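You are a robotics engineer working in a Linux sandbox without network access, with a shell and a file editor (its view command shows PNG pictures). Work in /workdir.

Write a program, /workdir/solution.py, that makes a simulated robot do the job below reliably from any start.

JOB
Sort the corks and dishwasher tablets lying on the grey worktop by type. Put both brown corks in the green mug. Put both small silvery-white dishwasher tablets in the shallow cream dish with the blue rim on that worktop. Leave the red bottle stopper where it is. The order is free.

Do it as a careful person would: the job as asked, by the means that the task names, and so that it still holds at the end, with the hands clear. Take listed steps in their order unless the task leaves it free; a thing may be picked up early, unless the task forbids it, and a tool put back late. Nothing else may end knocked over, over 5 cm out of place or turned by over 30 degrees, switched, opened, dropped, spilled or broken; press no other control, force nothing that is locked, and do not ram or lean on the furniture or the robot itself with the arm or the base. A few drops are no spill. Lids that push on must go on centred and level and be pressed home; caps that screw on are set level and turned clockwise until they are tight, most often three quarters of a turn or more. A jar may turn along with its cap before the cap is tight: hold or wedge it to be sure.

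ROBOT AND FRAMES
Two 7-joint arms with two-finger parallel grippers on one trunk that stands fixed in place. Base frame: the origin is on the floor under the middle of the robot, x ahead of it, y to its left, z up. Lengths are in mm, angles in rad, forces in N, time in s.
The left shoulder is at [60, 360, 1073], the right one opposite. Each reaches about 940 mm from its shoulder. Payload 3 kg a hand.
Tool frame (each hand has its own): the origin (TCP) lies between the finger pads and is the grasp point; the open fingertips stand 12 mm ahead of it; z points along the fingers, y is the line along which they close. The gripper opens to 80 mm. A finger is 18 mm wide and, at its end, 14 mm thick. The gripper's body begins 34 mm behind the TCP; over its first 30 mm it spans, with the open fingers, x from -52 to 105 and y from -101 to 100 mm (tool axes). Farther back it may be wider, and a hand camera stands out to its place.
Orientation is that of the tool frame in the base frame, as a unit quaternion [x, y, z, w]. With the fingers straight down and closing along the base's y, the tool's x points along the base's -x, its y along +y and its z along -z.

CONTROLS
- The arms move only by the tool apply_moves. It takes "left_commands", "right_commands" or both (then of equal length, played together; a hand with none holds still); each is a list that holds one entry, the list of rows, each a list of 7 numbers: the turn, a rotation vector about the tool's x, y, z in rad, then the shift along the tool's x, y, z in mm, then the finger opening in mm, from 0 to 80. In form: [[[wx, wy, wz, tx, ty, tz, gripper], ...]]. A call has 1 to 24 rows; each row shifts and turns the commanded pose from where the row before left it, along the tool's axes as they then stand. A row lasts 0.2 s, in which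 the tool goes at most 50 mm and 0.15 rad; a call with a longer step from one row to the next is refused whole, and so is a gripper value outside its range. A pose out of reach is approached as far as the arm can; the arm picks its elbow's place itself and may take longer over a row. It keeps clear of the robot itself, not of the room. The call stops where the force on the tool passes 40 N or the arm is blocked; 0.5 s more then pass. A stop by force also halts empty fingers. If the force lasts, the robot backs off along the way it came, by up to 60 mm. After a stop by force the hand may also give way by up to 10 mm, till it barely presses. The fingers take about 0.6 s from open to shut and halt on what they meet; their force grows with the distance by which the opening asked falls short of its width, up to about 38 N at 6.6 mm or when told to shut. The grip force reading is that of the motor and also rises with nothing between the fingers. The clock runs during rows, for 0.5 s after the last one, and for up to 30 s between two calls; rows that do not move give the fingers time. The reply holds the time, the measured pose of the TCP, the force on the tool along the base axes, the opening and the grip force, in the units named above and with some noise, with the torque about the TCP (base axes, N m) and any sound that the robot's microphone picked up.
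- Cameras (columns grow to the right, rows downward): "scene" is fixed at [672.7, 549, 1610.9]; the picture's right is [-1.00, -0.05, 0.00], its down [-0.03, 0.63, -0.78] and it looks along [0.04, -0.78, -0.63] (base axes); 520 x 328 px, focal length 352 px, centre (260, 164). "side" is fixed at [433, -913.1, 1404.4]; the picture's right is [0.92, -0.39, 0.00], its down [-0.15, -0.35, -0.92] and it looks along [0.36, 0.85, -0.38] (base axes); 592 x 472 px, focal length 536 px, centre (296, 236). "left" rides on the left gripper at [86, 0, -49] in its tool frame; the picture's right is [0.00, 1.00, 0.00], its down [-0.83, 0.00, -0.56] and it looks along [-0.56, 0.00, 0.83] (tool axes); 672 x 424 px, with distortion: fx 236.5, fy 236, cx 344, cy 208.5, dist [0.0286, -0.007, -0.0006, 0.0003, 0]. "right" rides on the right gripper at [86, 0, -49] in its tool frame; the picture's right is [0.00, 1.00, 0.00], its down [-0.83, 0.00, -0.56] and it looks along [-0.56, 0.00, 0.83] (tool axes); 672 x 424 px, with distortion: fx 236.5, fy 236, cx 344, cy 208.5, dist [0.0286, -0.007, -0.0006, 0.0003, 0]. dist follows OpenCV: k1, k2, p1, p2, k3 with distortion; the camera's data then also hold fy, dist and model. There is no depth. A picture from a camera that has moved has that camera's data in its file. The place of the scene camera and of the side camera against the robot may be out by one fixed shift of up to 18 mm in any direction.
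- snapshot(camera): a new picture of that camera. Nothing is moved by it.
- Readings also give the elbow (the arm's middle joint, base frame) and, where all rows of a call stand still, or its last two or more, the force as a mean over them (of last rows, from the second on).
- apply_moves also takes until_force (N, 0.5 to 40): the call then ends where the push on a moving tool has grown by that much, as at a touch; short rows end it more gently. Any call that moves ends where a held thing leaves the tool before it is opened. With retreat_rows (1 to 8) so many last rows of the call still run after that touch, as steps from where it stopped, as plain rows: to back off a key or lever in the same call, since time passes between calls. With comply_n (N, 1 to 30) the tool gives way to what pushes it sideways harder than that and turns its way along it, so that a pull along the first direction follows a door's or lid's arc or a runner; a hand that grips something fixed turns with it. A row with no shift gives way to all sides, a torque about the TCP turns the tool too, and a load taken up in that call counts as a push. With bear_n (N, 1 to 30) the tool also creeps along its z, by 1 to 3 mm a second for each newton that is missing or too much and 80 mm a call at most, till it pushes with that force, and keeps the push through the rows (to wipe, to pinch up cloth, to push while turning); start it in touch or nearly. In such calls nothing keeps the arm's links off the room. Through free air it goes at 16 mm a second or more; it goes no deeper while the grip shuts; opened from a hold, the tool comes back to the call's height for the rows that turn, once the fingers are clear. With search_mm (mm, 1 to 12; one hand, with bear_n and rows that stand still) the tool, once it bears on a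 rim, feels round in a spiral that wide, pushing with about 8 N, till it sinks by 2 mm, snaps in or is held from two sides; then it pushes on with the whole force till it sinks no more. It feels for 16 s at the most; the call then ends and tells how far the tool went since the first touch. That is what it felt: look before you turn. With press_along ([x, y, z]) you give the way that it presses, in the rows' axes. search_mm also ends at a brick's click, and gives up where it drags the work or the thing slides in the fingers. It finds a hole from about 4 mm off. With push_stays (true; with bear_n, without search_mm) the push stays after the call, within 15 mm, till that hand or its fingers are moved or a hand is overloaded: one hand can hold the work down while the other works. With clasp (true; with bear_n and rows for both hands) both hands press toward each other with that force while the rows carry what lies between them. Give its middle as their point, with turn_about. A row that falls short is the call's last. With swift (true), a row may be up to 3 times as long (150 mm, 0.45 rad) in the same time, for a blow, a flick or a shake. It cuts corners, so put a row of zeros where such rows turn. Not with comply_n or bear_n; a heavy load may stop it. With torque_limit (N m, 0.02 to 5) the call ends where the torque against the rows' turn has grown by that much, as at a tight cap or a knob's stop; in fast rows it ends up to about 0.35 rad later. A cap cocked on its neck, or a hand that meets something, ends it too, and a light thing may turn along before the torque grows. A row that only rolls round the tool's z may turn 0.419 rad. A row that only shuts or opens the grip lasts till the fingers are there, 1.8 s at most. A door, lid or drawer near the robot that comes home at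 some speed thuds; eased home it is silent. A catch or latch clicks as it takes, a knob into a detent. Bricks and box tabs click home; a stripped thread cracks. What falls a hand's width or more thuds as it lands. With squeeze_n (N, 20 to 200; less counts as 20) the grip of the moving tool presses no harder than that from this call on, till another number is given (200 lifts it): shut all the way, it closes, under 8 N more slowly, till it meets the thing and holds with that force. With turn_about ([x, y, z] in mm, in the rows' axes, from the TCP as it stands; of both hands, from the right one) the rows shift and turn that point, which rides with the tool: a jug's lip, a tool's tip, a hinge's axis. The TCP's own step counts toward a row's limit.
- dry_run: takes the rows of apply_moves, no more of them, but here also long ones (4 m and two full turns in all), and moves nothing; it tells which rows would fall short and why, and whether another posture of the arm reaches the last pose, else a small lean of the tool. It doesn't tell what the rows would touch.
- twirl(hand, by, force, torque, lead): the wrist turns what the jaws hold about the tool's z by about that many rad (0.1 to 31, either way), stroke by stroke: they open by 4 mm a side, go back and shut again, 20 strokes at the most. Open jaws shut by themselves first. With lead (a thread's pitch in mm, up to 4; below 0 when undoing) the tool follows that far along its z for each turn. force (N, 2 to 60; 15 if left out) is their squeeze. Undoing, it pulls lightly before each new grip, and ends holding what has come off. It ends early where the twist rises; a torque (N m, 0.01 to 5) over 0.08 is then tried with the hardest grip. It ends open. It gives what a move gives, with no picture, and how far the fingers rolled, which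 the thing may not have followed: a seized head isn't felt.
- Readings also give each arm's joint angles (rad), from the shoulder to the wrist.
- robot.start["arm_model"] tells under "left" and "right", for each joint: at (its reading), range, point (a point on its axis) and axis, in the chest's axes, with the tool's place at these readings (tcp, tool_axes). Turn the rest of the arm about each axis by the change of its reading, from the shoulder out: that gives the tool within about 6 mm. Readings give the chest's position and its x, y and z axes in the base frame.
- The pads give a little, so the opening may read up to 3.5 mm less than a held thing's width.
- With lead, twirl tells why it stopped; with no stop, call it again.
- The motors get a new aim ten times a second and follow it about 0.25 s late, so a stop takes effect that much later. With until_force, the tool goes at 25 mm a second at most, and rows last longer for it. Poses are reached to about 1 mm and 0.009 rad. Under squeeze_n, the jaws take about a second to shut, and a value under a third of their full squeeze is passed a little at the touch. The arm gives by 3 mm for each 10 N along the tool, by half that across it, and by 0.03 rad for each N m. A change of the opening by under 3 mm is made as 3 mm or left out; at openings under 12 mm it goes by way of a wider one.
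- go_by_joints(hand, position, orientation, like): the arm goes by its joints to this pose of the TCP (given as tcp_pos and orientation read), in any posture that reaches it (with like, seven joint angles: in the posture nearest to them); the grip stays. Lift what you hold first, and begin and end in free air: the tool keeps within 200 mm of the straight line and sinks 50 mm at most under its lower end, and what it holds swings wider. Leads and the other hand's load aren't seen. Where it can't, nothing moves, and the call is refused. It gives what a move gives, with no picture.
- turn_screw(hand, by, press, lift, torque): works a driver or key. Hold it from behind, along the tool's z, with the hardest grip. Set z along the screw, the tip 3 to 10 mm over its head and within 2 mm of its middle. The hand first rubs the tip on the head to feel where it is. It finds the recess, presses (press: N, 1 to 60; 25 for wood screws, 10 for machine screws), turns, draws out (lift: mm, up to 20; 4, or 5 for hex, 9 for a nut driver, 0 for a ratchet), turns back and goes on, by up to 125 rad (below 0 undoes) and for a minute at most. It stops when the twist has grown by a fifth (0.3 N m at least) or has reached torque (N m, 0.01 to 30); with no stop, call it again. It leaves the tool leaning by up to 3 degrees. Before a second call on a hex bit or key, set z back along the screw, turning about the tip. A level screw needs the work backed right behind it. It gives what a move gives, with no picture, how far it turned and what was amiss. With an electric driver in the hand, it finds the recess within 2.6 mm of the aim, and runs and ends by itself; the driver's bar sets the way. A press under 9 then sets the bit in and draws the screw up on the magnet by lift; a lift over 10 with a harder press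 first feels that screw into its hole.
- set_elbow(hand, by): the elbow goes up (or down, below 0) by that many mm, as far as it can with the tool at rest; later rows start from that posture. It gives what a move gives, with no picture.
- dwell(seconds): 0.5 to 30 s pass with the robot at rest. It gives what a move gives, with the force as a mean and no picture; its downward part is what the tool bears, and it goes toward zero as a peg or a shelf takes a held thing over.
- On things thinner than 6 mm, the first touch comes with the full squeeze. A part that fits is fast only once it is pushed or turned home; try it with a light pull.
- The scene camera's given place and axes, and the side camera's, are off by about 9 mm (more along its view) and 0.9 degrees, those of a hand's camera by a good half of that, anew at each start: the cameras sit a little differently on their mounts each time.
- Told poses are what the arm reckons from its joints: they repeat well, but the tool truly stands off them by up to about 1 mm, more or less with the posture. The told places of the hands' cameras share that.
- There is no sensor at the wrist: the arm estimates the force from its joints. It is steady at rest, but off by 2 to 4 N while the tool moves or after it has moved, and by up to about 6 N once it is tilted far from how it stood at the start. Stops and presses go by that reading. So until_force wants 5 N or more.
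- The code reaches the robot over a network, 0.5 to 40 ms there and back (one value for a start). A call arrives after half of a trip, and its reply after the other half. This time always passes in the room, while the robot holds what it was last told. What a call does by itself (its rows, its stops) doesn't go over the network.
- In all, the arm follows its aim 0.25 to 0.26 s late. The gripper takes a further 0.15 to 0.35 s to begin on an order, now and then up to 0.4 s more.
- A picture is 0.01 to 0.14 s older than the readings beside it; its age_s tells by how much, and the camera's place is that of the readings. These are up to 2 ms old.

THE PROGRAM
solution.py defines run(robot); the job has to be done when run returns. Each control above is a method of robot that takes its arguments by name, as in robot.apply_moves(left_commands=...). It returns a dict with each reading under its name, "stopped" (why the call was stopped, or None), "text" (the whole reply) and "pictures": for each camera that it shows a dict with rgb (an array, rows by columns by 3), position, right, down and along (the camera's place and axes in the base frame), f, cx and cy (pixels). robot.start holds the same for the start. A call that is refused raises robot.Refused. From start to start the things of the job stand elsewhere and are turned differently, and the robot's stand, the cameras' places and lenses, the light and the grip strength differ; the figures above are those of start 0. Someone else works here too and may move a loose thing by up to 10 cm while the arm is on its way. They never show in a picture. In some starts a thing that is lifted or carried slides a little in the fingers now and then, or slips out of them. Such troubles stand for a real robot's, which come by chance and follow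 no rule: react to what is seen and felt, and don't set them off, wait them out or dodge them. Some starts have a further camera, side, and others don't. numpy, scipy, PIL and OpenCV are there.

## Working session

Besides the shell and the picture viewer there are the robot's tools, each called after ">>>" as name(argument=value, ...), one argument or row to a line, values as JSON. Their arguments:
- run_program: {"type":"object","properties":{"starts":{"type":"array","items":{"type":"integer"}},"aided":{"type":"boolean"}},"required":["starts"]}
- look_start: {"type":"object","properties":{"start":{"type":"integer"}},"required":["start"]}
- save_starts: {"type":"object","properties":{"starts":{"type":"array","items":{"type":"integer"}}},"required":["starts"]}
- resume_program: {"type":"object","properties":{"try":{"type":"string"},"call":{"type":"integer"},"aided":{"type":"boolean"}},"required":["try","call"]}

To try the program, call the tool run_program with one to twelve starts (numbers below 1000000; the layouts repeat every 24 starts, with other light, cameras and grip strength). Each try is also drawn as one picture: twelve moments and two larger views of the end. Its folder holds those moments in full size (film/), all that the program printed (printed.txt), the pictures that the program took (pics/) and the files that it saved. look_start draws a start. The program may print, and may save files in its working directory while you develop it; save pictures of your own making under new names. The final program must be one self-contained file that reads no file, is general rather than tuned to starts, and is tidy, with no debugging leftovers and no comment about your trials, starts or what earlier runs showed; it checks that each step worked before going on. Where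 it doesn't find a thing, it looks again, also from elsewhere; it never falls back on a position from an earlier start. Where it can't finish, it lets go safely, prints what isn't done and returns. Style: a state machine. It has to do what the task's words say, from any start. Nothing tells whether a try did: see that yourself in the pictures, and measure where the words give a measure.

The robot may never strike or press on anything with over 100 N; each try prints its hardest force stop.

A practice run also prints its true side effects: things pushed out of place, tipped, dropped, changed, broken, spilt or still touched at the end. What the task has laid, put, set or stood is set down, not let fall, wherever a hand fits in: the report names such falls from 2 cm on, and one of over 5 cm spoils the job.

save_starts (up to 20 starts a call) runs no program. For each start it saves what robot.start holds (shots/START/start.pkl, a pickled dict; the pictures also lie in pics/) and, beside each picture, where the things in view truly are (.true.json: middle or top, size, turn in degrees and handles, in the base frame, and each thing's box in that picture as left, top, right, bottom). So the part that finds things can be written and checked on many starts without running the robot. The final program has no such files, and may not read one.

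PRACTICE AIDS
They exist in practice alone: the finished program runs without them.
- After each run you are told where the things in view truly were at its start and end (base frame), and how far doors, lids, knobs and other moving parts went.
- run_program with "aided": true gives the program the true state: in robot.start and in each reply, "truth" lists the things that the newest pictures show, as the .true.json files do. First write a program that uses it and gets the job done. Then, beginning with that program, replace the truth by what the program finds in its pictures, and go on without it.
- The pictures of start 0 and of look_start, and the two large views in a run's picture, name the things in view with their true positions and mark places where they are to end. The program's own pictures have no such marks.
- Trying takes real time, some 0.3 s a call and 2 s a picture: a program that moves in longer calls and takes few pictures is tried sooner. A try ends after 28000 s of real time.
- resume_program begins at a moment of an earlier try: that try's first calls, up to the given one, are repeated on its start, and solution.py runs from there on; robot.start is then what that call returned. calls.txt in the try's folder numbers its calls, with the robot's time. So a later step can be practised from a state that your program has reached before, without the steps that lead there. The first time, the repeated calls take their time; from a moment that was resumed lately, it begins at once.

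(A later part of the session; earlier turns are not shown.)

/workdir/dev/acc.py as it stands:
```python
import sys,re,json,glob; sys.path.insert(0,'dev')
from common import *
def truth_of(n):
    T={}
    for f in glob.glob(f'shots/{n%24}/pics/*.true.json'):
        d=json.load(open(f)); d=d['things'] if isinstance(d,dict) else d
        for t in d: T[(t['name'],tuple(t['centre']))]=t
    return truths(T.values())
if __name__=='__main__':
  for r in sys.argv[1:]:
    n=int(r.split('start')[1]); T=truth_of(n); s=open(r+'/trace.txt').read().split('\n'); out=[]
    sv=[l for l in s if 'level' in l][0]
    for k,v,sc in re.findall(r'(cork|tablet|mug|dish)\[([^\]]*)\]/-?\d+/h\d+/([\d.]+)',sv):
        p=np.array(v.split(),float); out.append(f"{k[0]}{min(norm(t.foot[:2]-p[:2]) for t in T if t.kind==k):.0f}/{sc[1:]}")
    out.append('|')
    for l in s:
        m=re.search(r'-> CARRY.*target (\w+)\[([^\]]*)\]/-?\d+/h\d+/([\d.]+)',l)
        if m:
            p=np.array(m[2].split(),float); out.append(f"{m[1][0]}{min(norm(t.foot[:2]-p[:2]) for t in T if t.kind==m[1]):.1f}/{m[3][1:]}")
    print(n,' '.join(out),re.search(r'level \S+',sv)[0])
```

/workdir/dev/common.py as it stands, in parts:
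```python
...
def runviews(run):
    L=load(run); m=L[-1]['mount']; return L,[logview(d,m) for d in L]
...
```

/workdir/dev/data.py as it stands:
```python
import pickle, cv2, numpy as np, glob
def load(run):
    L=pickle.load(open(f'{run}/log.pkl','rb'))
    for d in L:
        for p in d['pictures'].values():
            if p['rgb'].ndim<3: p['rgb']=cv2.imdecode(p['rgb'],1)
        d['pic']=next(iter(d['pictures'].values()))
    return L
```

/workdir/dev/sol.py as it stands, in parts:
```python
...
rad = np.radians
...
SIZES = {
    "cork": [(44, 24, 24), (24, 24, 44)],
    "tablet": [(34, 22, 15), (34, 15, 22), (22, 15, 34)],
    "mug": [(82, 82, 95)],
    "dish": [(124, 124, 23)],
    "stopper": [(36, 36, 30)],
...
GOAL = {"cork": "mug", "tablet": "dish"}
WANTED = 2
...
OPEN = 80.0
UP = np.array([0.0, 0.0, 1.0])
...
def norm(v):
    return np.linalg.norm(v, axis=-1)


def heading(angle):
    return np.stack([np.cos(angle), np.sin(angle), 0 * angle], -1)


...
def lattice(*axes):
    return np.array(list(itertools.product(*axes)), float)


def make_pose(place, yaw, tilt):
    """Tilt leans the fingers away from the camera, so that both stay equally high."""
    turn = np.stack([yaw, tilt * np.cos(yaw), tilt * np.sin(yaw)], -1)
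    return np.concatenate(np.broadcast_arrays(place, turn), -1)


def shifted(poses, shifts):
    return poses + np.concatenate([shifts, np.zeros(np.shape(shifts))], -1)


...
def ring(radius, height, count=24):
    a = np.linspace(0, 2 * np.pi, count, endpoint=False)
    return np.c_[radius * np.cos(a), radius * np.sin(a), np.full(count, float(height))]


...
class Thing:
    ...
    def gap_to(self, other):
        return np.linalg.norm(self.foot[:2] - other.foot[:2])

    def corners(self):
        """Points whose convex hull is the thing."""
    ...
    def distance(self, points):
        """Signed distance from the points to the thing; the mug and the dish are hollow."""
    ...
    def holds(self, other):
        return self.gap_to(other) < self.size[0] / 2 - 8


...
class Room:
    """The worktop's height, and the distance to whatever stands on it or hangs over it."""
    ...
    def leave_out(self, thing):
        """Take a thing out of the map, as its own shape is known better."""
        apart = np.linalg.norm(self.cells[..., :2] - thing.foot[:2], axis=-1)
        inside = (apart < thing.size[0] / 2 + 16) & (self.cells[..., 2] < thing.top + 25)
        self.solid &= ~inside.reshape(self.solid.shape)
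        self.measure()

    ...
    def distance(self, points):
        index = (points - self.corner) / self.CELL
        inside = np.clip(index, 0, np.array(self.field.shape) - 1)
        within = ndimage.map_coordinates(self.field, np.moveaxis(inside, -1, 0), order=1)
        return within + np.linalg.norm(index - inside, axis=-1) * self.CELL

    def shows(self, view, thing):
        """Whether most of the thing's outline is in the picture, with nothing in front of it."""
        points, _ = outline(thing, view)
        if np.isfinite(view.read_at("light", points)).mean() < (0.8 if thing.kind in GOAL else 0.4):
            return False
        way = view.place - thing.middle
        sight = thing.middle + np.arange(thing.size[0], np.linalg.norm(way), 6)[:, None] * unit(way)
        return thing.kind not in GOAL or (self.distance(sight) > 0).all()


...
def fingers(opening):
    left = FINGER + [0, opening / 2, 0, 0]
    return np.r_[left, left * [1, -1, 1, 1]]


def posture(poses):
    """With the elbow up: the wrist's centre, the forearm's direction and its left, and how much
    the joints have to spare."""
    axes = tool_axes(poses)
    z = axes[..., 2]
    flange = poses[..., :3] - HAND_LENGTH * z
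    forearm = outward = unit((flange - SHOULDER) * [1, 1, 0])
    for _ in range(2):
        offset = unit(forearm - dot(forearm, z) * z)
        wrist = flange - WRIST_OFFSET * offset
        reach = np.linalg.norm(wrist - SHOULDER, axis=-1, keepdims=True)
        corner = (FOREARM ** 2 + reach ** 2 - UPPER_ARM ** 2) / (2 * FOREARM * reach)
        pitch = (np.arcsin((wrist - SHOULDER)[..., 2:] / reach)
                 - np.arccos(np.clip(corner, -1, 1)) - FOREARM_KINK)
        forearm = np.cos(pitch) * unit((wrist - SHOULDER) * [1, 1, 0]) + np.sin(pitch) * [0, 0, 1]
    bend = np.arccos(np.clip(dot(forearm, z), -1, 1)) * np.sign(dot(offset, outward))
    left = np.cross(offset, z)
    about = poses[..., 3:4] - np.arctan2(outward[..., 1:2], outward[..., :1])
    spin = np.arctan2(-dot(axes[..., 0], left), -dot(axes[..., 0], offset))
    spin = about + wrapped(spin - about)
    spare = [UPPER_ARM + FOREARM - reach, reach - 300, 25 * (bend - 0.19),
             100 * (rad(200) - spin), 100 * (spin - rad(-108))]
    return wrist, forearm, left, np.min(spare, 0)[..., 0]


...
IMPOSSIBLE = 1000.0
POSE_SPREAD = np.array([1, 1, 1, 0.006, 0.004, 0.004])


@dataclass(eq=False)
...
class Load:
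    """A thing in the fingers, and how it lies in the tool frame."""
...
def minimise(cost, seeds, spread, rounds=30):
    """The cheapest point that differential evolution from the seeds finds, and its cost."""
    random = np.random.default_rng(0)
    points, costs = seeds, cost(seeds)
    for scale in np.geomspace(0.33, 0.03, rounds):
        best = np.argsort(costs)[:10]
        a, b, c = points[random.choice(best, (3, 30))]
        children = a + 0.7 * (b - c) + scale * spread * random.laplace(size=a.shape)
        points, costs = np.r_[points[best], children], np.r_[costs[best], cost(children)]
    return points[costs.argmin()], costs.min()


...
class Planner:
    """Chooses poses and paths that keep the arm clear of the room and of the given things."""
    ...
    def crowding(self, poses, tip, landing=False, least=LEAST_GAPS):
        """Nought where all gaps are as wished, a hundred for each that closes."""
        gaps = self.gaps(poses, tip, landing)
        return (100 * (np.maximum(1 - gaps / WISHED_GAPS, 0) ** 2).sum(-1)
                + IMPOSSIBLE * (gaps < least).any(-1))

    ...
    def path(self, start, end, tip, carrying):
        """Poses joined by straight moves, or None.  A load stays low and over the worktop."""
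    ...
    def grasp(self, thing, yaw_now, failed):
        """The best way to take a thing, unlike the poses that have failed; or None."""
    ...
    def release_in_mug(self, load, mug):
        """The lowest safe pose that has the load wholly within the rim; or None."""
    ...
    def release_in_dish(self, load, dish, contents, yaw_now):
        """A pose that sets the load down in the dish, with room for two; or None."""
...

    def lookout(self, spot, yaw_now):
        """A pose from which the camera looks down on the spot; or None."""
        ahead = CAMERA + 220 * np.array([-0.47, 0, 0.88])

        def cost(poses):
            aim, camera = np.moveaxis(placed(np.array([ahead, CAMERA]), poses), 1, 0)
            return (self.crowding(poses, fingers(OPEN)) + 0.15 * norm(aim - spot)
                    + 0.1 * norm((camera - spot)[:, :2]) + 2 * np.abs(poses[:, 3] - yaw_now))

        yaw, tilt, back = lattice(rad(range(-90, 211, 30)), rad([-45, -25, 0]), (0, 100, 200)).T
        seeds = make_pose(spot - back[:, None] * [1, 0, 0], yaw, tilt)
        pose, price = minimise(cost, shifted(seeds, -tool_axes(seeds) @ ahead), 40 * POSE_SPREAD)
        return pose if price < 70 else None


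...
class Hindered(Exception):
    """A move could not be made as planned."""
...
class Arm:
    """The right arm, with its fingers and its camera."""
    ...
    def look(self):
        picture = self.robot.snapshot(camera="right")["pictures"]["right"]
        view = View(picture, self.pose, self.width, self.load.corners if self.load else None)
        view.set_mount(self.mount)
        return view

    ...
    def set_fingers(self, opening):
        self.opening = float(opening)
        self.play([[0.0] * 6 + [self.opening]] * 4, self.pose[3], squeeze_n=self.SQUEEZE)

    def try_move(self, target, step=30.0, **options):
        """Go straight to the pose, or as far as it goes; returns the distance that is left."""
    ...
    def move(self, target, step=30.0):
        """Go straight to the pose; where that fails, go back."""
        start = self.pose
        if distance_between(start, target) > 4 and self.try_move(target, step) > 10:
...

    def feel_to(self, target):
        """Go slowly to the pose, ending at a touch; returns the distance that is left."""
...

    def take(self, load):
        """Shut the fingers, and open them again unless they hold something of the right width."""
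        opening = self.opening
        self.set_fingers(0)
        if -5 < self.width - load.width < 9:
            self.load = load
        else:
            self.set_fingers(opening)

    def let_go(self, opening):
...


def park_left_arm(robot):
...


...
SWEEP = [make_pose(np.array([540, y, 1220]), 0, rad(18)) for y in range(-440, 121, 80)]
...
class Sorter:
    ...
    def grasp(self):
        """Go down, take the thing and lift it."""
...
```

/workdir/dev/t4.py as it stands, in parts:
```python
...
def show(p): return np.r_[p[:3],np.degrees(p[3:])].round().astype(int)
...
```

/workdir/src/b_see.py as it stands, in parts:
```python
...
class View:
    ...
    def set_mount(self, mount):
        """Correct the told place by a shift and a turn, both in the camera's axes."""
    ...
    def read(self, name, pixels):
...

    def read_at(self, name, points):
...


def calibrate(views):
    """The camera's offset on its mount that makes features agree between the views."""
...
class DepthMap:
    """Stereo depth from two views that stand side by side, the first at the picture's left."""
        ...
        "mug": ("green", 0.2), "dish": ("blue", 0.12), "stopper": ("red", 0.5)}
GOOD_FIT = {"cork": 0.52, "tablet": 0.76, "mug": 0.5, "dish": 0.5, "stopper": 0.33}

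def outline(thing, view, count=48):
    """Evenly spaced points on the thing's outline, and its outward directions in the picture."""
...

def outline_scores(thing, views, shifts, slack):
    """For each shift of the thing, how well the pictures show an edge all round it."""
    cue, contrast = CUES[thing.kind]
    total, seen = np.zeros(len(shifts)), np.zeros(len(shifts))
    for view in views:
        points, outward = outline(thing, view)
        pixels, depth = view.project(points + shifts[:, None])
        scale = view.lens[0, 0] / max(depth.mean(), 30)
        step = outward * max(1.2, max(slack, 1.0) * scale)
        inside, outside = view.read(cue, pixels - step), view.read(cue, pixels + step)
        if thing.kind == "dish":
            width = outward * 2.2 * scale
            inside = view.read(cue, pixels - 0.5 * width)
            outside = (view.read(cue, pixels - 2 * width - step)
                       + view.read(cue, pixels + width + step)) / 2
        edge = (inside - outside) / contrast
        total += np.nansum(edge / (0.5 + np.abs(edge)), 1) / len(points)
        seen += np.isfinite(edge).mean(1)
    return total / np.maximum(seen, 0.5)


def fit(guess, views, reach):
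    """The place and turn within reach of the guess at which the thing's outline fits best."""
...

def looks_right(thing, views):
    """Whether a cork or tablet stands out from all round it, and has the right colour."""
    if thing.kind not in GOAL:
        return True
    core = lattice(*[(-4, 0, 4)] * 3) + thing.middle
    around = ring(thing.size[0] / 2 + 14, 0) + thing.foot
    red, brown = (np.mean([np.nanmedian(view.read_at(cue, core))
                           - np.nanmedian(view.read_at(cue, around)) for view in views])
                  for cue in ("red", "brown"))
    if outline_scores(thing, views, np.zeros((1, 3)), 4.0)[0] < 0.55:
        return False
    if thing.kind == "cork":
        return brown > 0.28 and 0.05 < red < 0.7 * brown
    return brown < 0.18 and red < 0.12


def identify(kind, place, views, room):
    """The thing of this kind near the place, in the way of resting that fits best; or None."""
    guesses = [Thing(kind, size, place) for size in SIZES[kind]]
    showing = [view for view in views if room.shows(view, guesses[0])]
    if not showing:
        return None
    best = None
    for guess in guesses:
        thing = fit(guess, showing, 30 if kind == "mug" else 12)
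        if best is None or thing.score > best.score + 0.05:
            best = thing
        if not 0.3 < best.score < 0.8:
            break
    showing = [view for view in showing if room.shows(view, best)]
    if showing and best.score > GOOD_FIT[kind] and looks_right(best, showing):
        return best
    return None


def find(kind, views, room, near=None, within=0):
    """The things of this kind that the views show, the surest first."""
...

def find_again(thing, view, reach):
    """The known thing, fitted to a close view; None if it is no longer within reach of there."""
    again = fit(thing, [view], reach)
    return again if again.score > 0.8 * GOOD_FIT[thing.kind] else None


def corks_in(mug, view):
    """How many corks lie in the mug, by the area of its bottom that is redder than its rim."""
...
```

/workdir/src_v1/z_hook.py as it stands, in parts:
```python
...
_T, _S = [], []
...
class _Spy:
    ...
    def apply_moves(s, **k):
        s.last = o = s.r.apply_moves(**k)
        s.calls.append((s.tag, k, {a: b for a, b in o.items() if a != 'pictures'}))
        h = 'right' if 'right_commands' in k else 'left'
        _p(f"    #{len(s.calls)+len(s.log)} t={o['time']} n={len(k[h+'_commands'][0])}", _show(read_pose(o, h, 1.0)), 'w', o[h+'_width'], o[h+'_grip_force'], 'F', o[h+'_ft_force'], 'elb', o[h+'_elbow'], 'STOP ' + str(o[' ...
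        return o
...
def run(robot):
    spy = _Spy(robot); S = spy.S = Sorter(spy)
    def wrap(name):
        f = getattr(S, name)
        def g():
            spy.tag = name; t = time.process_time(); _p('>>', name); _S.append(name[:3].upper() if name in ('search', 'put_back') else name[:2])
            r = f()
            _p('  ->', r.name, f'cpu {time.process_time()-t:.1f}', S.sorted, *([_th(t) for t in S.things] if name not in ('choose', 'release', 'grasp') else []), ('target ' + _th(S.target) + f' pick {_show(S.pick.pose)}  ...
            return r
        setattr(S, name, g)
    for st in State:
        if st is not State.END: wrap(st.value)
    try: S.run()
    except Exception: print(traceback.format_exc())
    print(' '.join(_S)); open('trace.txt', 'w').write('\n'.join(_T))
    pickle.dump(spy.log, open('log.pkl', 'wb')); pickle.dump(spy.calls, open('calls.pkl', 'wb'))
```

```bash
cd /workdir && nproc && cat > dev/rm.py <<'E'
import sys; sys.path.insert(0,'dev')
from common import *
import pickle
def room_of(run):
    f=run+'/room.pkl'
    if not os.path.exists(f):
        L,V=runviews(run)
        room=Room([DepthMap(*V[i:i+2]) for i in range(len(SWEEP)-1)])
        things=[Thing(*t) for t in L[13]['things']]; room.level=L[13]['level']
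        for t in things:
            if t.kind in('mug','stopper'): room.leave_out(t)
        pickle.dump((room.__dict__,[(t.kind,t.size,t.foot,t.yaw) for t in things]),open(f,'wb'))
    d,T=pickle.load(open(f,'rb')); room=Room.__new__(Room); room.__dict__.update(d)
    return room,[Thing(*t) for t in T]
E
cat > dev/gmap.py <<'E'
import sys; sys.path.insert(0,'dev')
from rm import *
from multiprocessing import Pool
room,things=room_of(sys.argv[1]); kind=sys.argv[2]
fixed=[t for t in things if t.kind not in GOAL]
def f(p):
    t0=Thing(kind,SIZES[kind][0],np.r_[p,room.level])
    if room.distance(np.r_[p,room.level+45][None])[0]<12 or any(t.distance(t0.middle)<12 or t.holds(t0) for t in fixed): return '#'
    n=0
    for yaw in rad([0,30,60,90,120,150]):
        n+=Planner(room,fixed).grasp(Thing(kind,t0.size,t0.foot,yaw),np.pi,[]) is not None
    return '.12345 '[n]
xs=np.arange(1000,560,-25); ys=np.arange(200,-520,-25)
with Pool(8) as P: R=P.map(f,[np.array([x,y],float) for x in xs for y in ys])
print('edge',room.edge); print('     '+''.join(f'{y:<8d}' for y in ys[::4]))
for i,x in enumerate(xs): print(f'{x:4d}',' '.join(R[i*len(ys):(i+1)*len(ys)]),'|')
E
export OMP_NUM_THREADS=1 OPENBLAS_NUM_THREADS=1; time python dev/gmap.py runs/010_start2404 cork
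```

```text
2
edge 557.9775058372901
     200     100     0       -100    -200    -300    -400    -500    
1000 . . . . . . . . # # # # # # . . . # # # # # # . # # # . . |
 975 . . . . . . . . . . . . . . . . . . . # # # # # # # . . . |
 950 . . . . # # # . . . . . . . . . . . # . . # # # # # . . . |
 925 . . . . # # # . . . . . . . . . . # # # . # # # # . . . . |
 900 . . . . . # . . . . . . . # # . # . # . . . # # . . . . . |
 875 . . . . . . . . . 4 2 . # # # # # # 2 2 4 4 4 3 2 . . . . |
 850 . . . . . . . . . 4 4 4 # # # # # # 3         4 . . . . . |
 825 . . 4 . . . . 5         3 # # # # .           4 3 2 . . . |
 800 . 4 4 4                   3 . . 2                 3 . . # |
 775                                                   . . # # |
 750       5 # # # 5                                   2 # # # |
 725     5 # # # # #                                     4 . . |
 700     # # # # # #                                         . |
 675     # # # # # #                                           |
 650       # # # # #                                           |
 625         # # #                                             |
 600                                                           |
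 575                                                           |
real	2m47.212s
user	5m27.688s
sys	0m0.548s
```

View /workdir/runs/010_start12014/film.png

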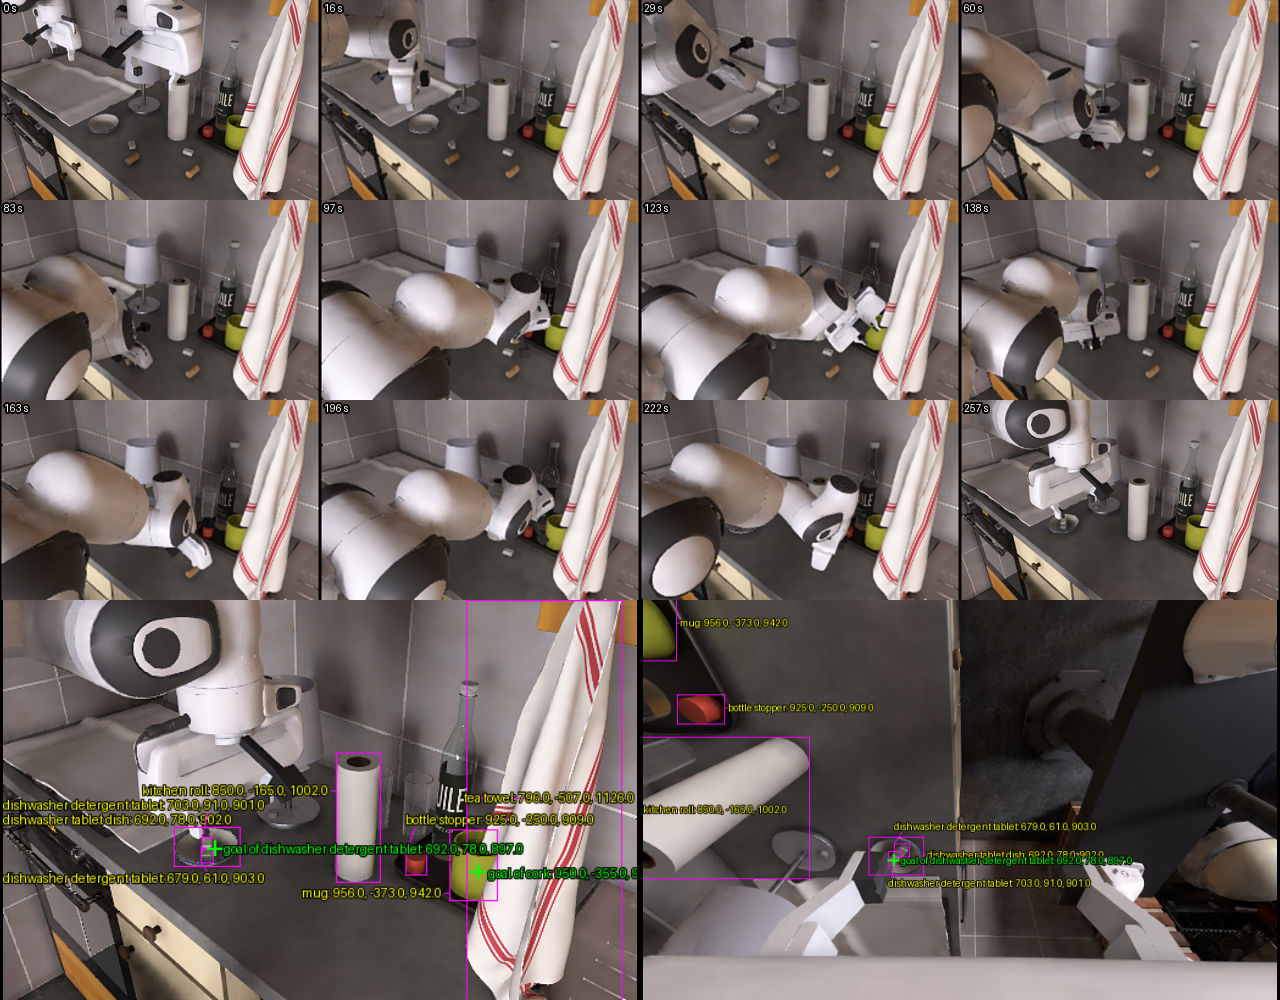

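```bash
cd /workdir && cat > src/f_sorter.py <<'E'


# ------------------------------------------------------------------------- the state machine

# Poses close to the robot: a sweep for the stereo depth, and views from other sides.
SWEEP = [make_pose(np.array([540, y, 1220]), 0, rad(18)) for y in range(-440, 121, 80)]
ROUND_VIEWS = [make_pose(np.array(place), rad(yaw), rad(tilt)) for place, yaw, tilt in (
    ((580, -60, 1120), -45, 0), ((600, -170, 1150), 0, -20), ((580, -280, 1120), 45, 0),
    ((580, -320, 1180), 140, -30), ((580, -100, 1180), 180, -35))]
REST = make_pose(np.array([520, -250, 1200]), rad(90), 0)
STRAY = 100         # how far someone else may move a thing
MOST_STEPS = 150
MOST_CARRIES = 5    # with one load
MOST_SURVEYS = 2


class State(enum.Enum):
    """Each state is the method of Sorter with that name, which returns the next state."""
    SURVEY = "survey"
    CHOOSE = "choose"
    APPROACH = "approach"
    GRASP = "grasp"
    CARRY = "carry"
    RELEASE = "release"
    CHECK = "check"
    RECOVER = "recover"
    SEARCH = "search"
    PUT_BACK = "put_back"
    REVIEW = "review"
    RETIRE = "retire"
    END = "end"


class Sorter:
    def __init__(self, robot):
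        self.robot, self.arm, self.room = robot, Arm(robot), None
        self.things = []                        # all that is known to stand on the worktop
        self.zones = []                         # where the mug may be, if it has been moved
        self.last_seen = {kind: [] for kind in SIZES}
        self.sorted = dict.fromkeys(GOAL, 0)
        self.hopeless, self.failed_grasps = set(), []
        self.target = self.pick = self.sought = self.way_out = None
        self.steps = self.carries = self.surveys = 0
        self.reviewed = False

    def run(self):
        state = State.SURVEY
        while state is not State.END:
            self.steps += 1
            try:
                state = getattr(self, state.value)()
            except Slipped:
                state = State.RECOVER
            except (Hindered, self.robot.Refused) as trouble:
                print(f"Trouble in step {state.value}: {trouble}")
                state = self.after_trouble(state)
        for kind, count in self.sorted.items():
            if count < WANTED:
                print(f"Not done: {WANTED - count} {kind}(s) not seen in the {GOAL[kind]}.")

    def after_trouble(self, state):
        if state is State.RETIRE or self.room is None:
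            return State.END
        if state is State.PUT_BACK:
            return State.RETIRE
        return State.CARRY if self.arm.load else State.CHOOSE

    # What is known.

    def known(self, kind):
        return next((thing for thing in self.things if thing.kind == kind), None)

    def goal(self):
        return self.known(GOAL[self.target.kind])

    def loose(self, kind):
        goal = self.known(GOAL[kind])
        return [thing for thing in self.things
                if thing.kind == kind and not (goal and goal.holds(thing))]

    def forget(self, thing):
        self.things = [old for old in self.things if old is not thing]

    def notice(self, seen):
        """Put things on the list, in place of what was believed of them."""
        for thing in seen:
            self.things = [old for old in self.things if old.kind != thing.kind
                           or (old.kind in GOAL and old.gap_to(thing) > STRAY / 2)]
            if thing.kind == "mug":
                self.zones = [Thing("zone", np.add(thing.size, [2 * STRAY] * 2 + [0]), thing.foot)]
        self.things += seen

    def take_in(self, views, near=None, within=0):
        """Notice the corks and tablets that the views show, and what else is new or has moved."""
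        for kind in SIZES:
            seen = find(kind, views, self.room, near, within)
            old = self.known(kind)
            if kind in GOAL:
                self.notice(seen[:WANTED])
            elif seen and (old is None or has_moved(old, seen[0], views)):
                self.notice(seen[:1])
                self.room.leave_out(seen[0])

    def miss(self, thing, view):
        """Forget a thing that may not be where it was, and see what stands round about there."""
        self.forget(thing)
        self.last_seen[thing.kind].append(thing.foot)
        self.take_in([view], thing.foot, STRAY + 30)

    # Plans and moves.

    def planner(self, *without):
        return Planner(self.room, [thing for thing in self.things if thing not in without])

    def wary_planner(self):
        return Planner(self.room, self.things + self.zones)

    def grasps(self, kind):
        """For each loose thing of this kind that can be taken, the way to take it and the thing."""
        options = [(self.planner(thing).grasp(thing, self.arm.pose[3], self.failed_grasps), thing)
                   for thing in self.loose(kind)]
        return [(pick, thing) for pick, thing in options if pick]

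    def plan_release(self):
        load, goal = self.arm.load, self.goal()
        if goal.kind == "mug":
            return self.planner(goal).release_in_mug(load, goal)
        contents = [thing for thing in self.things if thing is not goal and goal.holds(thing)]
        return self.planner(goal, *contents).release_in_dish(load, goal, contents, self.arm.pose[3])

    def travel(self, pose, opening=OPEN):
        """Go to the pose by a clear path; empty fingers take on the opening."""
        self.come_out()
        arm, planner = self.arm, self.wary_planner()
        tip = arm.tip(opening)
        if planner.crowding(np.array([arm.pose, pose]), tip).max() >= IMPOSSIBLE:
            planner = self.planner()
        path = planner.path(arm.pose, pose, tip, bool(arm.load))
        if path is None:
            raise Hindered("no clear path")
        if not arm.load:
            arm.opening = float(opening)
        for stop in path:
            arm.move(stop)
        if not arm.load and abs(arm.width - opening) > 4:
            arm.set_fingers(opening)

    def go_in(self, visit):
        """Feel the way to the visit's pose; returns the distance that is left."""
        self.travel(visit.hover, visit.opening)
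        self.way_out = visit.hover
        return self.arm.feel_to(visit.pose)

    def come_out(self):
        if self.way_out is not None:
            self.arm.try_move(self.way_out, 15.0)
        self.way_out = None

    def look_down_on(self, spot):
        """A view of the spot; None if the camera cannot get there."""
        pose = self.wary_planner().lookout(spot, self.arm.tip(OPEN), self.arm.pose[3])
        if pose is None:
            return None
        self.travel(pose)
        return self.arm.look()

    # The states.

    def survey(self):
        """Calibrate the camera, map the room and find the things."""
        self.surveys += 1
        if self.room is None:
            park_left_arm(self.robot)
        else:
            self.travel(SWEEP[0])
        views = []
        for pose in SWEEP + ROUND_VIEWS:
            self.arm.try_move(pose, 40.0)
            views.append(self.arm.look())
        self.arm.mount = calibrate(views)
        for view in views:
            view.set_mount(self.arm.mount)
        self.room = Room([DepthMap(*views[i:i + 2]) for i in range(len(SWEEP) - 1)])
        self.things, self.hopeless = [], set()
        self.take_in(views)
        # The feet of flat things tell the worktop's height more finely than the stereo does.
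        flat = self.loose("tablet") + [thing for thing in self.things if thing.kind == "dish"]
        self.room.level = np.median([thing.foot[2] for thing in flat] + [self.room.level])
        return State.CHOOSE

    def choose(self):
        """Choose the thing that is easiest to take, or what to look for."""
        if self.steps > MOST_STEPS:
            return State.RETIRE
        options = [option for kind in GOAL if self.known(GOAL[kind])
                   for option in self.grasps(kind)]
        if options:
            self.pick, self.target = min(options, key=lambda option: option[0].cost)
            return State.APPROACH
        missing = [kind if self.known(GOAL[kind]) else GOAL[kind]
                   for kind in GOAL if self.sorted[kind] < WANTED]
        self.sought = next((kind for kind in missing if kind not in self.hopeless), None)
        if self.sought:
            return State.SEARCH
        if missing and self.surveys < MOST_SURVEYS:
            return State.SURVEY
        return State.RETIRE if self.reviewed else State.REVIEW

    def approach(self):
        """Go over the thing and see whether it is still there."""
        expected = self.target
        self.failed_grasps.append(self.pick.pose)
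        self.travel(self.pick.hover, self.pick.opening)
        self.failed_grasps.pop()
        self.miss(expected, self.arm.look())
        self.target = next((thing for thing in self.loose(expected.kind)
                            if thing.gap_to(expected) < 10), None)
        if self.target is None:
            return State.CHOOSE
        self.last_seen[expected.kind].pop()
        return State.GRASP

    def grasp(self):
        """Go down, take the thing and lift it."""
        arm, target = self.arm, self.target
        self.pick = self.planner(target).grasp(target, arm.pose[3], self.failed_grasps)
        if self.pick is None:
            return State.CHOOSE
        self.failed_grasps.append(self.pick.pose)
        if self.go_in(self.pick) < 6 and arm.take(Load(target, arm.pose)):
            self.forget(target)
        self.come_out()
        self.carries = 0
        return State.CARRY if arm.load else State.CHOOSE

    def carry(self):
        """Take the load over its goal and see whether that is still there."""
        self.carries += 1
        expected = self.goal()
        if self.carries > MOST_CARRIES:
            return State.PUT_BACK
        if expected is None:
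            self.sought = GOAL[self.target.kind]
            return State.SEARCH
        place = self.plan_release()
        if place is None:
            return State.PUT_BACK
        self.travel(place.hover)
        view = self.arm.look()
        goal = find_again(expected, view)
        if goal is None:
            self.miss(expected, view)
            return State.CARRY
        self.notice([goal])
        return State.RELEASE if goal.gap_to(expected) < 8 else State.CARRY

    def release(self):
        """Lower the load into its goal and let go."""
        place = self.plan_release()
        if place and self.go_in(place) < 16:
            self.arm.let_go(place.opening)
        self.come_out()
        return State.CARRY if self.arm.load else State.CHECK

    def check(self):
        """Count what lies in the goal, from elsewhere too if the last thing does not show."""
        kind, spot = self.target.kind, self.goal().foot
        self.arm.set_fingers(OPEN)
        count = self.count_sorted(self.arm.look())
        if count <= self.sorted[kind]:
            view = self.look_down_on(spot)
            count = max(count, self.count_sorted(view) if view else 0)
        if count <= self.sorted[kind]:
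            self.last_seen[kind].append(spot)
        self.sorted[kind] = count
        return State.CHOOSE

    def count_sorted(self, view):
        goal = find_again(self.goal(), view)
        if goal is None:
            return 0
        self.notice([goal])
        if goal.kind == "mug":
            return corks_in(goal, view)
        tablets = list(filter(goal.holds, find("tablet", [view], self.room, goal.foot, 60)))
        self.notice(tablets)
        return len(tablets)

    def recover(self):
        """After a slip, look where the thing has fallen; that may be into its goal."""
        kind, goal = self.target.kind, self.goal()
        print(f"The {kind} slipped out of the fingers.")
        spot = np.r_[self.arm.pose[:2], self.room.level]
        self.last_seen[kind].append(spot)
        self.hopeless.discard(kind)
        view = self.look_down_on(spot)
        if view:
            self.take_in([view], spot, 250)
        return State.CHECK if goal and norm(goal.foot - spot) < STRAY else State.CHOOSE

    def search(self):
        """Look for what is missing: where it was last seen, then all over the worktop."""
        kind, edge = self.sought, self.room.edge
        spots = lattice((edge + 110, edge + 300), (-350, -100, 120), (self.room.level,))
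        last = self.last_seen[kind][:-3:-1]
        for spot in last + sorted(spots, key=lambda spot: norm(spot - (last or spots)[0])):
            view = self.look_down_on(spot)
            if view:
                self.take_in([view], spot, 250)
            if self.grasps(kind) if kind in GOAL else self.known(kind):
                return State.CARRY if self.arm.load else State.CHOOSE
        self.hopeless.add(kind)
        return State.PUT_BACK if self.arm.load else State.CHOOSE

    def put_back(self):
        """Set the load down where it was taken."""
        self.go_in(self.pick)
        self.arm.let_go(self.pick.opening)
        self.notice([self.target])
        self.come_out()
        return State.CHOOSE

    def review(self):
        """Look over the whole worktop for a cork or tablet that is not in its place."""
        self.reviewed = True
        views = []
        for pose in ROUND_VIEWS[:1:-1]:
            self.travel(pose)
            views.append(self.arm.look())
        self.take_in(views)
        return State.CHOOSE

    def retire(self):
        """Set down what may still be held, and move clear."""
        arm = self.arm
        if arm.load:
            self.way_out = arm.pose
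            arm.feel_to(shifted(arm.pose, (self.room.level - arm.pose[2]) * UP))
            arm.let_go(0)
        self.travel(REST)
        return State.END


def run(robot):
    Sorter(robot).run()
E
python - <<'E'
def sub(f, a, b):
    s=open(f).read(); assert s.count(a)==1, (f, a, s.count(a)); open(f,'w').write(s.replace(a,b))
sub('src/b_see.py','''def find_again(thing, view, reach):
    """The known thing, fitted to a close view; None if it is no longer within reach of there."""
    again = fit(thing, [view], reach)
    return again if again.score > 0.8 * GOOD_FIT[thing.kind] else None
''','''def find_again(thing, view):
    """The known thing, fitted to a close view; None if it is no longer there."""
    again = fit(thing, [view], 14)
    return again if again.score > 0.8 * GOOD_FIT[thing.kind] else None


def has_moved(old, new, views):
    """Whether the views show a thing at a new place, and show that it has left its old one."""
    return old.gap_to(new) > 15 and any(
        in_picture(old, view) and not find_again(old, view) for view in views)
''')
sub('src/b_see.py','''def outline_scores(''','''def in_picture(thing, view):
    """Whether enough of the thing's outline is in the picture, and not behind the hand."""
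    share = np.isfinite(view.read_at("light", outline(thing, view)[0])).mean()
    return share >= (0.8 if thing.kind in GOAL else 0.4)


def outline_scores(''')
sub('src/c_room.py','''        """Whether most of the thing's outline is in the picture, with nothing in front of it."""
        points, _ = outline(thing, view)
        if np.isfinite(view.read_at("light", points)).mean() < (0.8 if thing.kind in GOAL else 0.4):
            return False
''','''        """Whether the thing is in the picture, and a small one has nothing in front of it."""
        if not in_picture(thing, view):
            return False
''')
sub('src/c_room.py','100 * (rad(200) - spin), 100 * (spin - rad(-108))','100 * (rad(191) - spin), 100 * (spin - rad(-102))')
sub('src/d_plan.py','''    random = np.random.default_rng(0)
''','')
sub('src/d_plan.py','random.choice','RANDOM.choice')
sub('src/d_plan.py','random.laplace','RANDOM.laplace')
sub('src/d_plan.py','''0.006, 0.004, 0.004])
''','''0.006, 0.004, 0.004])
RANDOM = np.random.default_rng(0)
''')
sub('src/d_plan.py','def lookout(self, spot, yaw_now):','def lookout(self, spot, tip, yaw_now):')
sub('src/d_plan.py','self.crowding(poses, fingers(OPEN))','self.crowding(poses, tip)')
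sub('src/e_arm.py','''        """Shut the fingers, and open them again unless they hold something of the right width."""
        opening = self.opening
        self.set_fingers(0)
        if -5 < self.width - load.width < 9:
            self.load = load
        else:
            self.set_fingers(opening)
''','''        """Shut the fingers; True if they hold something of the right width, else they open."""
        opening = self.opening
        self.set_fingers(0)
        if -5 < self.width - load.width < 9:
            self.load = load
        else:
            self.set_fingers(opening)
        return self.load is not None
''')
E
bash dev/build.sh; cat > dev/fp.py <<'E'
import sys; sys.path.insert(0,'dev')
from rm import *
from acc import truth_of
import warnings; warnings.simplefilter('ignore')
import sol
for k in ('mug','dish','stopper'): sol.GOOD_FIT[k]=0
for run in sys.argv[1:]:
    room,things=room_of(run); L,V=runviews(run); out={}
    for i in range(13,len(V)):
        for k in ('mug','dish','stopper'):
            ref=[t for t in things if t.kind==k][0]
            for t in find(k,[V[i]],room):
                out.setdefault((k,t.gap_to(ref)<20),[]).append((round(float(t.score),2),i,int(t.gap_to(ref))))
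    for k in sorted(out):
        v=sorted(out[k],reverse=not k[1]); print(run[-10:],k,len(v),v[:5])
E
export OMP_NUM_THREADS=1 OPENBLAS_NUM_THREADS=1; (python dev/fp.py runs/010_start2404 runs/009_start35 > out/a.txt &  python dev/fp.py runs/010_start120019 runs/009_start41 > out/b.txt; wait); cat out/a.txt out/b.txt
```

```text
_start2404 ('dish', np.False_) 20 [(0.51, 17, 498), (0.5, 20, 499), (0.44, 22, 427), (0.35, 18, 483), (0.31, 21, 481)]
_start2404 ('dish', np.True_) 10 [(0.45, 22, 1), (0.73, 28, 6), (0.8, 26, 2), (0.81, 27, 2), (0.84, 13, 2)]
_start2404 ('mug', np.False_) 19 [(0.5, 23, 92), (0.43, 23, 201), (0.4, 25, 505), (0.32, 17, 194), (0.31, 24, 138)]
_start2404 ('mug', np.True_) 5 [(0.78, 28, 7), (0.8, 18, 2), (0.8, 21, 2), (0.82, 17, 2), (0.82, 20, 2)]
_start2404 ('stopper', np.False_) 27 [(0.33, 27, 313), (0.25, 21, 319), (0.23, 16, 453), (0.22, 18, 321), (0.2, 28, 21)]
_start2404 ('stopper', np.True_) 7 [(0.39, 22, 7), (0.45, 20, 6), (0.45, 26, 7), (0.48, 17, 2), (0.51, 27, 7)]
09_start35 ('dish', np.False_) 22 [(0.68, 14, 469), (0.59, 27, 611), (0.52, 17, 471), (0.35, 18, 363), (0.33, 27, 450)]
09_start35 ('dish', np.True_) 8 [(0.63, 27, 10), (0.75, 25, 1), (0.76, 26, 5), (0.78, 22, 4), (0.82, 21, 0)]
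09_start35 ('mug', np.False_) 7 [(0.26, 17, 225), (0.24, 15, 66), (0.23, 27, 121), (0.2, 18, 68), (0.16, 25, 202)]
09_start35 ('mug', np.True_) 5 [(0.76, 27, 11), (0.77, 17, 3), (0.78, 15, 4), (0.8, 14, 3), (0.8, 18, 4)]
09_start35 ('stopper', np.False_) 18 [(0.23, 18, 336), (0.22, 15, 311), (0.2, 17, 336), (0.19, 26, 83), (0.16, 14, 21)]
09_start35 ('stopper', np.True_) 6 [(0.26, 15, 14), (0.31, 18, 11), (0.32, 25, 7), (0.43, 17, 9), (0.5, 26, 6)]
tart120019 ('dish', np.False_) 26 [(0.54, 24, 495), (0.5, 17, 496), (0.37, 15, 235), (0.34, 25, 482), (0.34, 18, 484)]
tart120019 ('dish', np.True_) 10 [(0.31, 19, 3), (0.72, 28, 2), (0.8, 26, 2), (0.81, 27, 4), (0.84, 13, 0)]
tart120019 ('mug', np.False_) 21 [(0.47, 22, 505), (0.32, 26, 231), (0.3, 19, 220), (0.26, 27, 324), (0.22, 24, 191)]
tart120019 ('mug', np.True_) 6 [(0.47, 27, 4), (0.82, 28, 8), (0.84, 18, 2), (0.84, 25, 2), (0.85, 17, 2)]
tart120019 ('stopper', np.False_) 29 [(0.29, 24, 334), (0.26, 27, 305), (0.24, 28, 314), (0.23, 27, 334), (0.23, 17, 335)]
tart120019 ('stopper', np.True_) 7 [(0.22, 18, 12), (0.22, 25, 10), (0.29, 28, 6), (0.53, 17, 7), (0.53, 27, 4)]
09_start41 ('dish', np.False_) 18 [(0.55, 28, 625), (0.4, 14, 498), (0.34, 19, 619), (0.33, 21, 482), (0.33, 15, 484)]
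09_start41 ('dish', np.True_) 9 [(0.24, 16, 0), (0.67, 28, 3), (0.76, 27, 5), (0.77, 26, 2), (0.83, 23, 0)]
09_start41 ('mug', np.False_) 23 [(0.49, 25, 500), (0.3, 20, 274), (0.27, 27, 312), (0.24, 15, 59), (0.23, 28, 108)]
09_start41 ('mug', np.True_) 3 [(0.79, 20, 3), (0.79, 28, 10), (0.82, 14, 4)]
09_start41 ('stopper', np.False_) 29 [(0.23, 13, 449), (0.22, 27, 291), (0.2, 14, 339), (0.19, 28, 315), (0.19, 17, 492)]
09_start41 ('stopper', np.True_) 7 [(0.13, 15, 18), (0.22, 28, 14), (0.42, 26, 7), (0.44, 14, 3), (0.44, 20, 7)]
```

```bash
cd /workdir && cat > dev/fp2.py <<'E'
import sys; sys.path.insert(0,'dev')
from rm import *
import warnings; warnings.simplefilter('ignore')
import sol
np.set_printoptions(precision=2)
for k in ('mug','dish'): sol.GOOD_FIT[k]=0.38
def feats(t,views):
    core=(ring(38,8) if t.kind=='dish' else ring(20,60))+t.foot; around=ring(t.size[0]/2+22,0)+t.foot
    return np.array([np.nanmean([np.nanmedian(v.read_at(c,core))-np.nanmedian(v.read_at(c,around)) for v in views]) for c in ('light','brown','red','green')])
for run in sys.argv[1:]:
    room,things=room_of(run); L,V=runviews(run)
    for name,views in [('S',V[:13]),('R',V[-3:])]+[(i,[V[i]]) for i in range(13,len(V)-3)]:
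        for k in ('mug','dish'):
            ref=[t for t in things if t.kind==k][0]
            for t in find(k,views,room):
                vs=[v for v in views if room.shows(v,t)]
                print(k,t.gap_to(ref)<20,name,f'{t.score:.2f}',*feats(t,vs).round(2),int(room.distance((t.foot+[0,0,40])[None])[0]),int(min(norm(v.place-t.foot) for v in vs)),t.foot.round())
E
export OMP_NUM_THREADS=1 OPENBLAS_NUM_THREADS=1; (python dev/fp2.py runs/010_start2404 runs/009_start35 runs/009_start32 > out/a.txt &  python dev/fp2.py runs/010_start120019 runs/009_start41 runs/010_start240020 > out/b.txt; wait); cat out/a.txt out/b.txt > out/c.txt; grep False out/c.txt | sort; python - <<'E'
import numpy as np
for k in ('mug','dish'):
    A=np.array([l.split()[3:10] for l in open('/workdir/out/c.txt') if l.startswith(k+' True')],float)
    print(k,len(A)); print(np.percentile(A,[0,5,50,100],axis=0).round(2))
E
```

```text
dish False 14 0.40 -0.28 0.48 -0.14 0.29 53 229 [ 944. -353.  895.]
dish False 14 0.68 -0.17 0.51 -0.1 0.22 39 229 [ 955. -392.  898.]
dish False 17 0.45 -0.27 0.5 -0.12 0.24 53 228 [ 944. -349.  894.]
dish False 17 0.50 -0.25 0.62 -0.12 0.24 52 223 [ 943. -347.  899.]
dish False 17 0.51 -0.13 0.52 -0.14 0.19 52 217 [ 945. -348.  899.]
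dish False 17 0.52 -0.45 0.36 -0.11 0.17 53 240 [ 945. -400.  890.]
dish False 17 0.54 -0.26 0.68 -0.12 0.33 51 231 [ 943. -399.  898.]
dish False 20 0.50 -0.15 0.49 -0.09 0.18 51 224 [ 946. -349.  895.]
dish False 20 0.57 -0.28 0.59 -0.12 0.29 56 234 [ 938. -403.  899.]
dish False 20 0.57 -0.33 0.55 -0.08 0.09 59 232 [ 932. -356.  896.]
dish False 21 0.55 -0.04 0.45 -0.06 0.16 59 233 [ 932. -357.  893.]
dish False 22 0.44 -0.54 0.07 0.06 -0.02 50 285 [ 932. -271.  892.]
dish False 22 0.52 -0.17 0.56 0.53 -0.06 55 283 [ 930. -272.  892.]
dish False 24 0.54 -0.27 0.65 -0.11 0.16 52 227 [ 942. -346.  898.]
dish False R 0.53 -0.16 0.4 -0.01 0.17 -2 675 [1138. -359.  893.]
dish False R 0.58 0.02 0.19 -0.03 0.2 25 683 [1134. -428.  893.]
mug False 22 0.47 -0.42 0.02 -0.0 -0.04 172 234 [708.  91. 875.]
mug False 23 0.43 0.36 0.49 -0.05 0.73 89 773 [1033. -539.  876.]
mug False 23 0.50 0.4 0.52 -0.06 0.74 14 660 [ 965. -447.  882.]
mug False 25 0.40 -0.37 -0.0 0.0 -0.04 189 232 [688.  78. 873.]
mug False 25 0.49 -0.21 -0.0 -0.01 -0.02 193 236 [683.  72. 875.]
mug 33
[[  0.73    nan    nan    nan    nan  49.   217.  ]
 [  0.74    nan    nan    nan    nan  50.   220.6 ]
 [  0.8     nan    nan    nan    nan  52.   229.  ]
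 [  0.85    nan    nan    nan    nan  59.   519.  ]]
dish 46
[[ 4.500e-01 -1.900e-01  0.000e+00 -1.000e-02 -4.000e-02  1.390e+02
   1.470e+02]
 [ 6.500e-01 -1.000e-01  5.000e-02  1.000e-02 -3.000e-02  1.390e+02
   1.500e+02]
 [ 8.300e-01  8.000e-02  9.000e-02  3.000e-02  6.000e-02  1.755e+02
   1.820e+02]
 [ 8.600e-01  3.200e-01  1.300e-01  6.000e-02  1.100e-01  1.840e+02
   4.340e+02]]
```

```bash
cd /workdir && python - <<'E'
def sub(f, a, b):
    s=open(f).read(); assert s.count(a)==1, (f, a, s.count(a)); open(f,'w').write(s.replace(a,b))
s=open('src/b_see.py').read()
i=s.index('def looks_right'); j=s.index('def identify')
s=s[:i]+'''def looks_right(thing, views):
    """Whether the thing has the right colour, and a small one stands out from all round it."""
    if thing.kind in ("mug", "stopper"):
        return True
    if thing.kind in GOAL and outline_scores(thing, views, np.zeros((1, 3)), 4.0)[0] < 0.55:
        return False
    core = thing.middle + 0.5 * (thing.corners() - thing.middle)
    around = ring(thing.size[0] / 2 + 14, 0) + thing.foot
    red, brown = (np.nanmedian([view.read_at(cue, core) for view in views])
                  - np.nanmedian([view.read_at(cue, around) for view in views])
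                  for cue in ("red", "brown"))
    if thing.kind == "cork":
        return brown > 0.28 and 0.05 < red < 0.7 * brown
    return brown < (0.18 if thing.kind == "tablet" else 0.3) and red < 0.12


'''+s[j:]
open('src/b_see.py','w').write(s)
sub('src/b_see.py','"mug": 0.5, "dish": 0.5,','"mug": 0.58, "dish": 0.5,')
sub('src/z_hook.py','''        s.last = o = s.r.apply_moves(**k)
''','''        a = s.S.arm; drop = False
        if 'right_commands' in k and a.load and INJ.get('drop') and len(k['right_commands'][0]) > 3 and k['right_commands'][0][0][6] == 0 and s.tag in ('grasp', 'carry', 'release') and 'squeeze_n' not in k:
            rows = k['right_commands'][0]
            if s.rng.random() < INJ['drop'] * len(rows) * (0.3 if s.tag == 'release' else 1) and s.drops < INJ.get('most', 3):
                s.drops += 1; drop = True; n = int(s.rng.integers(1, min(len(rows) - 2, 15))); w = a.load.width + 14
                k = dict(k, right_commands=[rows[:n] + [r[:6] + [w] for r in rows[n:n + 3]] + [[0] * 6 + [w]] * 2])
        s.last = o = s.r.apply_moves(**k)
        if drop:
            o = dict(o, stopped='injected drop'); _S.append('!drop' + str(np.int32(o['right_tcp_pos'])))
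''')
sub('src/z_hook.py','''    spy = _Spy(robot); S = spy.S = Sorter(spy)
''','''    spy = _Spy(robot); S = spy.S = Sorter(spy)
    rng = spy.rng = np.random.default_rng(int(np.asarray(robot.start['pictures']['right']['rgb']).sum())); spy.drops = 0; done = []
    def jolt(t):
        return t.foot + rng.uniform(25, 100) * heading(rng.uniform(0, 7))
    def inject(name):
        if name == 'approach' and done.count(S.target.kind) < 2 and rng.random() < INJ.get('shift', 0) and (not done or done[-1] != 'just'):
            t = S.target; old = t.foot
            for _ in range(20):
                t.foot = jolt(t); p = S.planner(t).grasp(t, S.arm.pose[3], [])
                if p and t.foot[0] > S.room.edge + 25 and all(t.gap_to(o) > 60 for o in S.things if o is not t):
                    S.pick = p; done.extend([t.kind, 'just']); _S.append('!' + t.kind + str(np.int32(t.foot - old)[:2])); return
                t.foot = old
        if name == 'grasp' and done and done[-1] == 'just': done.pop()
        if name == 'carry' and S.goal() and S.goal().kind not in done and rng.random() < INJ.get('goal', 0):
            t = S.goal(); old = t.foot
            for _ in range(12):
                t.foot = jolt(t)
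                if S.plan_release(): S.notice([t]); done.append(t.kind); _S.append('!' + t.kind + str(np.int32(t.foot - old)[:2])); return
                t.foot = old
''')
sub('src/z_hook.py','''            spy.tag = name; t = time.process_time()''','''            inject(name)
            spy.tag = name; t = time.process_time()''')
sub('src/z_hook.py',"name in ('search', 'put_back')","name in ('search', 'put_back', 'recover', 'survey')")
E
cat > dev/build.sh <<'E'
#!/bin/bash
cd /workdir; cat src/[a-y]_*.py > dev/sol.py
if [ "$1" = hook ]; then (cat dev/sol.py src/z_hook.py; echo "INJ = dict($2)") > solution.py; fi
if [ "$1" = final ]; then cp dev/sol.py solution.py; fi
E
bash dev/build.sh hook "drop=0.025, most=3"; python -c "import solution"; cat > dev/sv.py <<'E'
import sys; sys.path.insert(0,'dev')
from rm import *
import sol
for run in sys.argv[1:]:
    room,things=room_of(run); L,V=runviews(run); t=time.time()
    print(run[-8:],*[f"{k[0]}{t.score:.2f}/{min(t.gap_to(o) for o in things if o.kind==k):.0f}" for k in SIZES for t in find(k,V[:13],room)], f'{time.time()-t:.0f}s')
E
export OMP_NUM_THREADS=1 OPENBLAS_NUM_THREADS=1; (python dev/sv.py runs/010_start2404 runs/009_start35 runs/009_start32 > out/a.txt &  python dev/sv.py runs/010_start120019 runs/009_start41 runs/010_start240020 > out/b.txt; wait); cat out/a.txt out/b.txt
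```

```text
tart2404 c0.65/0 c0.63/0 t0.92/141 t0.90/0 m0.74/0 d0.74/0 s0.45/0 6s
_start35 c0.63/2 c0.62/199 t0.90/2 t0.89/1 m0.73/1 d0.65/1 s0.41/0 6s
_start32 c0.62/1 c0.61/1 t0.89/161 t0.88/0 m0.75/0 d0.65/0 s0.34/0 6s
rt120019 c0.64/0 c0.64/0 t0.93/211 t0.91/0 m0.78/1 d0.75/0 s0.46/0 6s
_start41 c0.63/0 c0.62/200 t0.91/0 t0.90/0 m0.75/0 d0.71/0 s0.48/0 6s
rt240020 c0.62/0 c0.60/0 t0.90/128 t0.90/0 m0.74/0 d0.64/0 s0.46/0 6s
```

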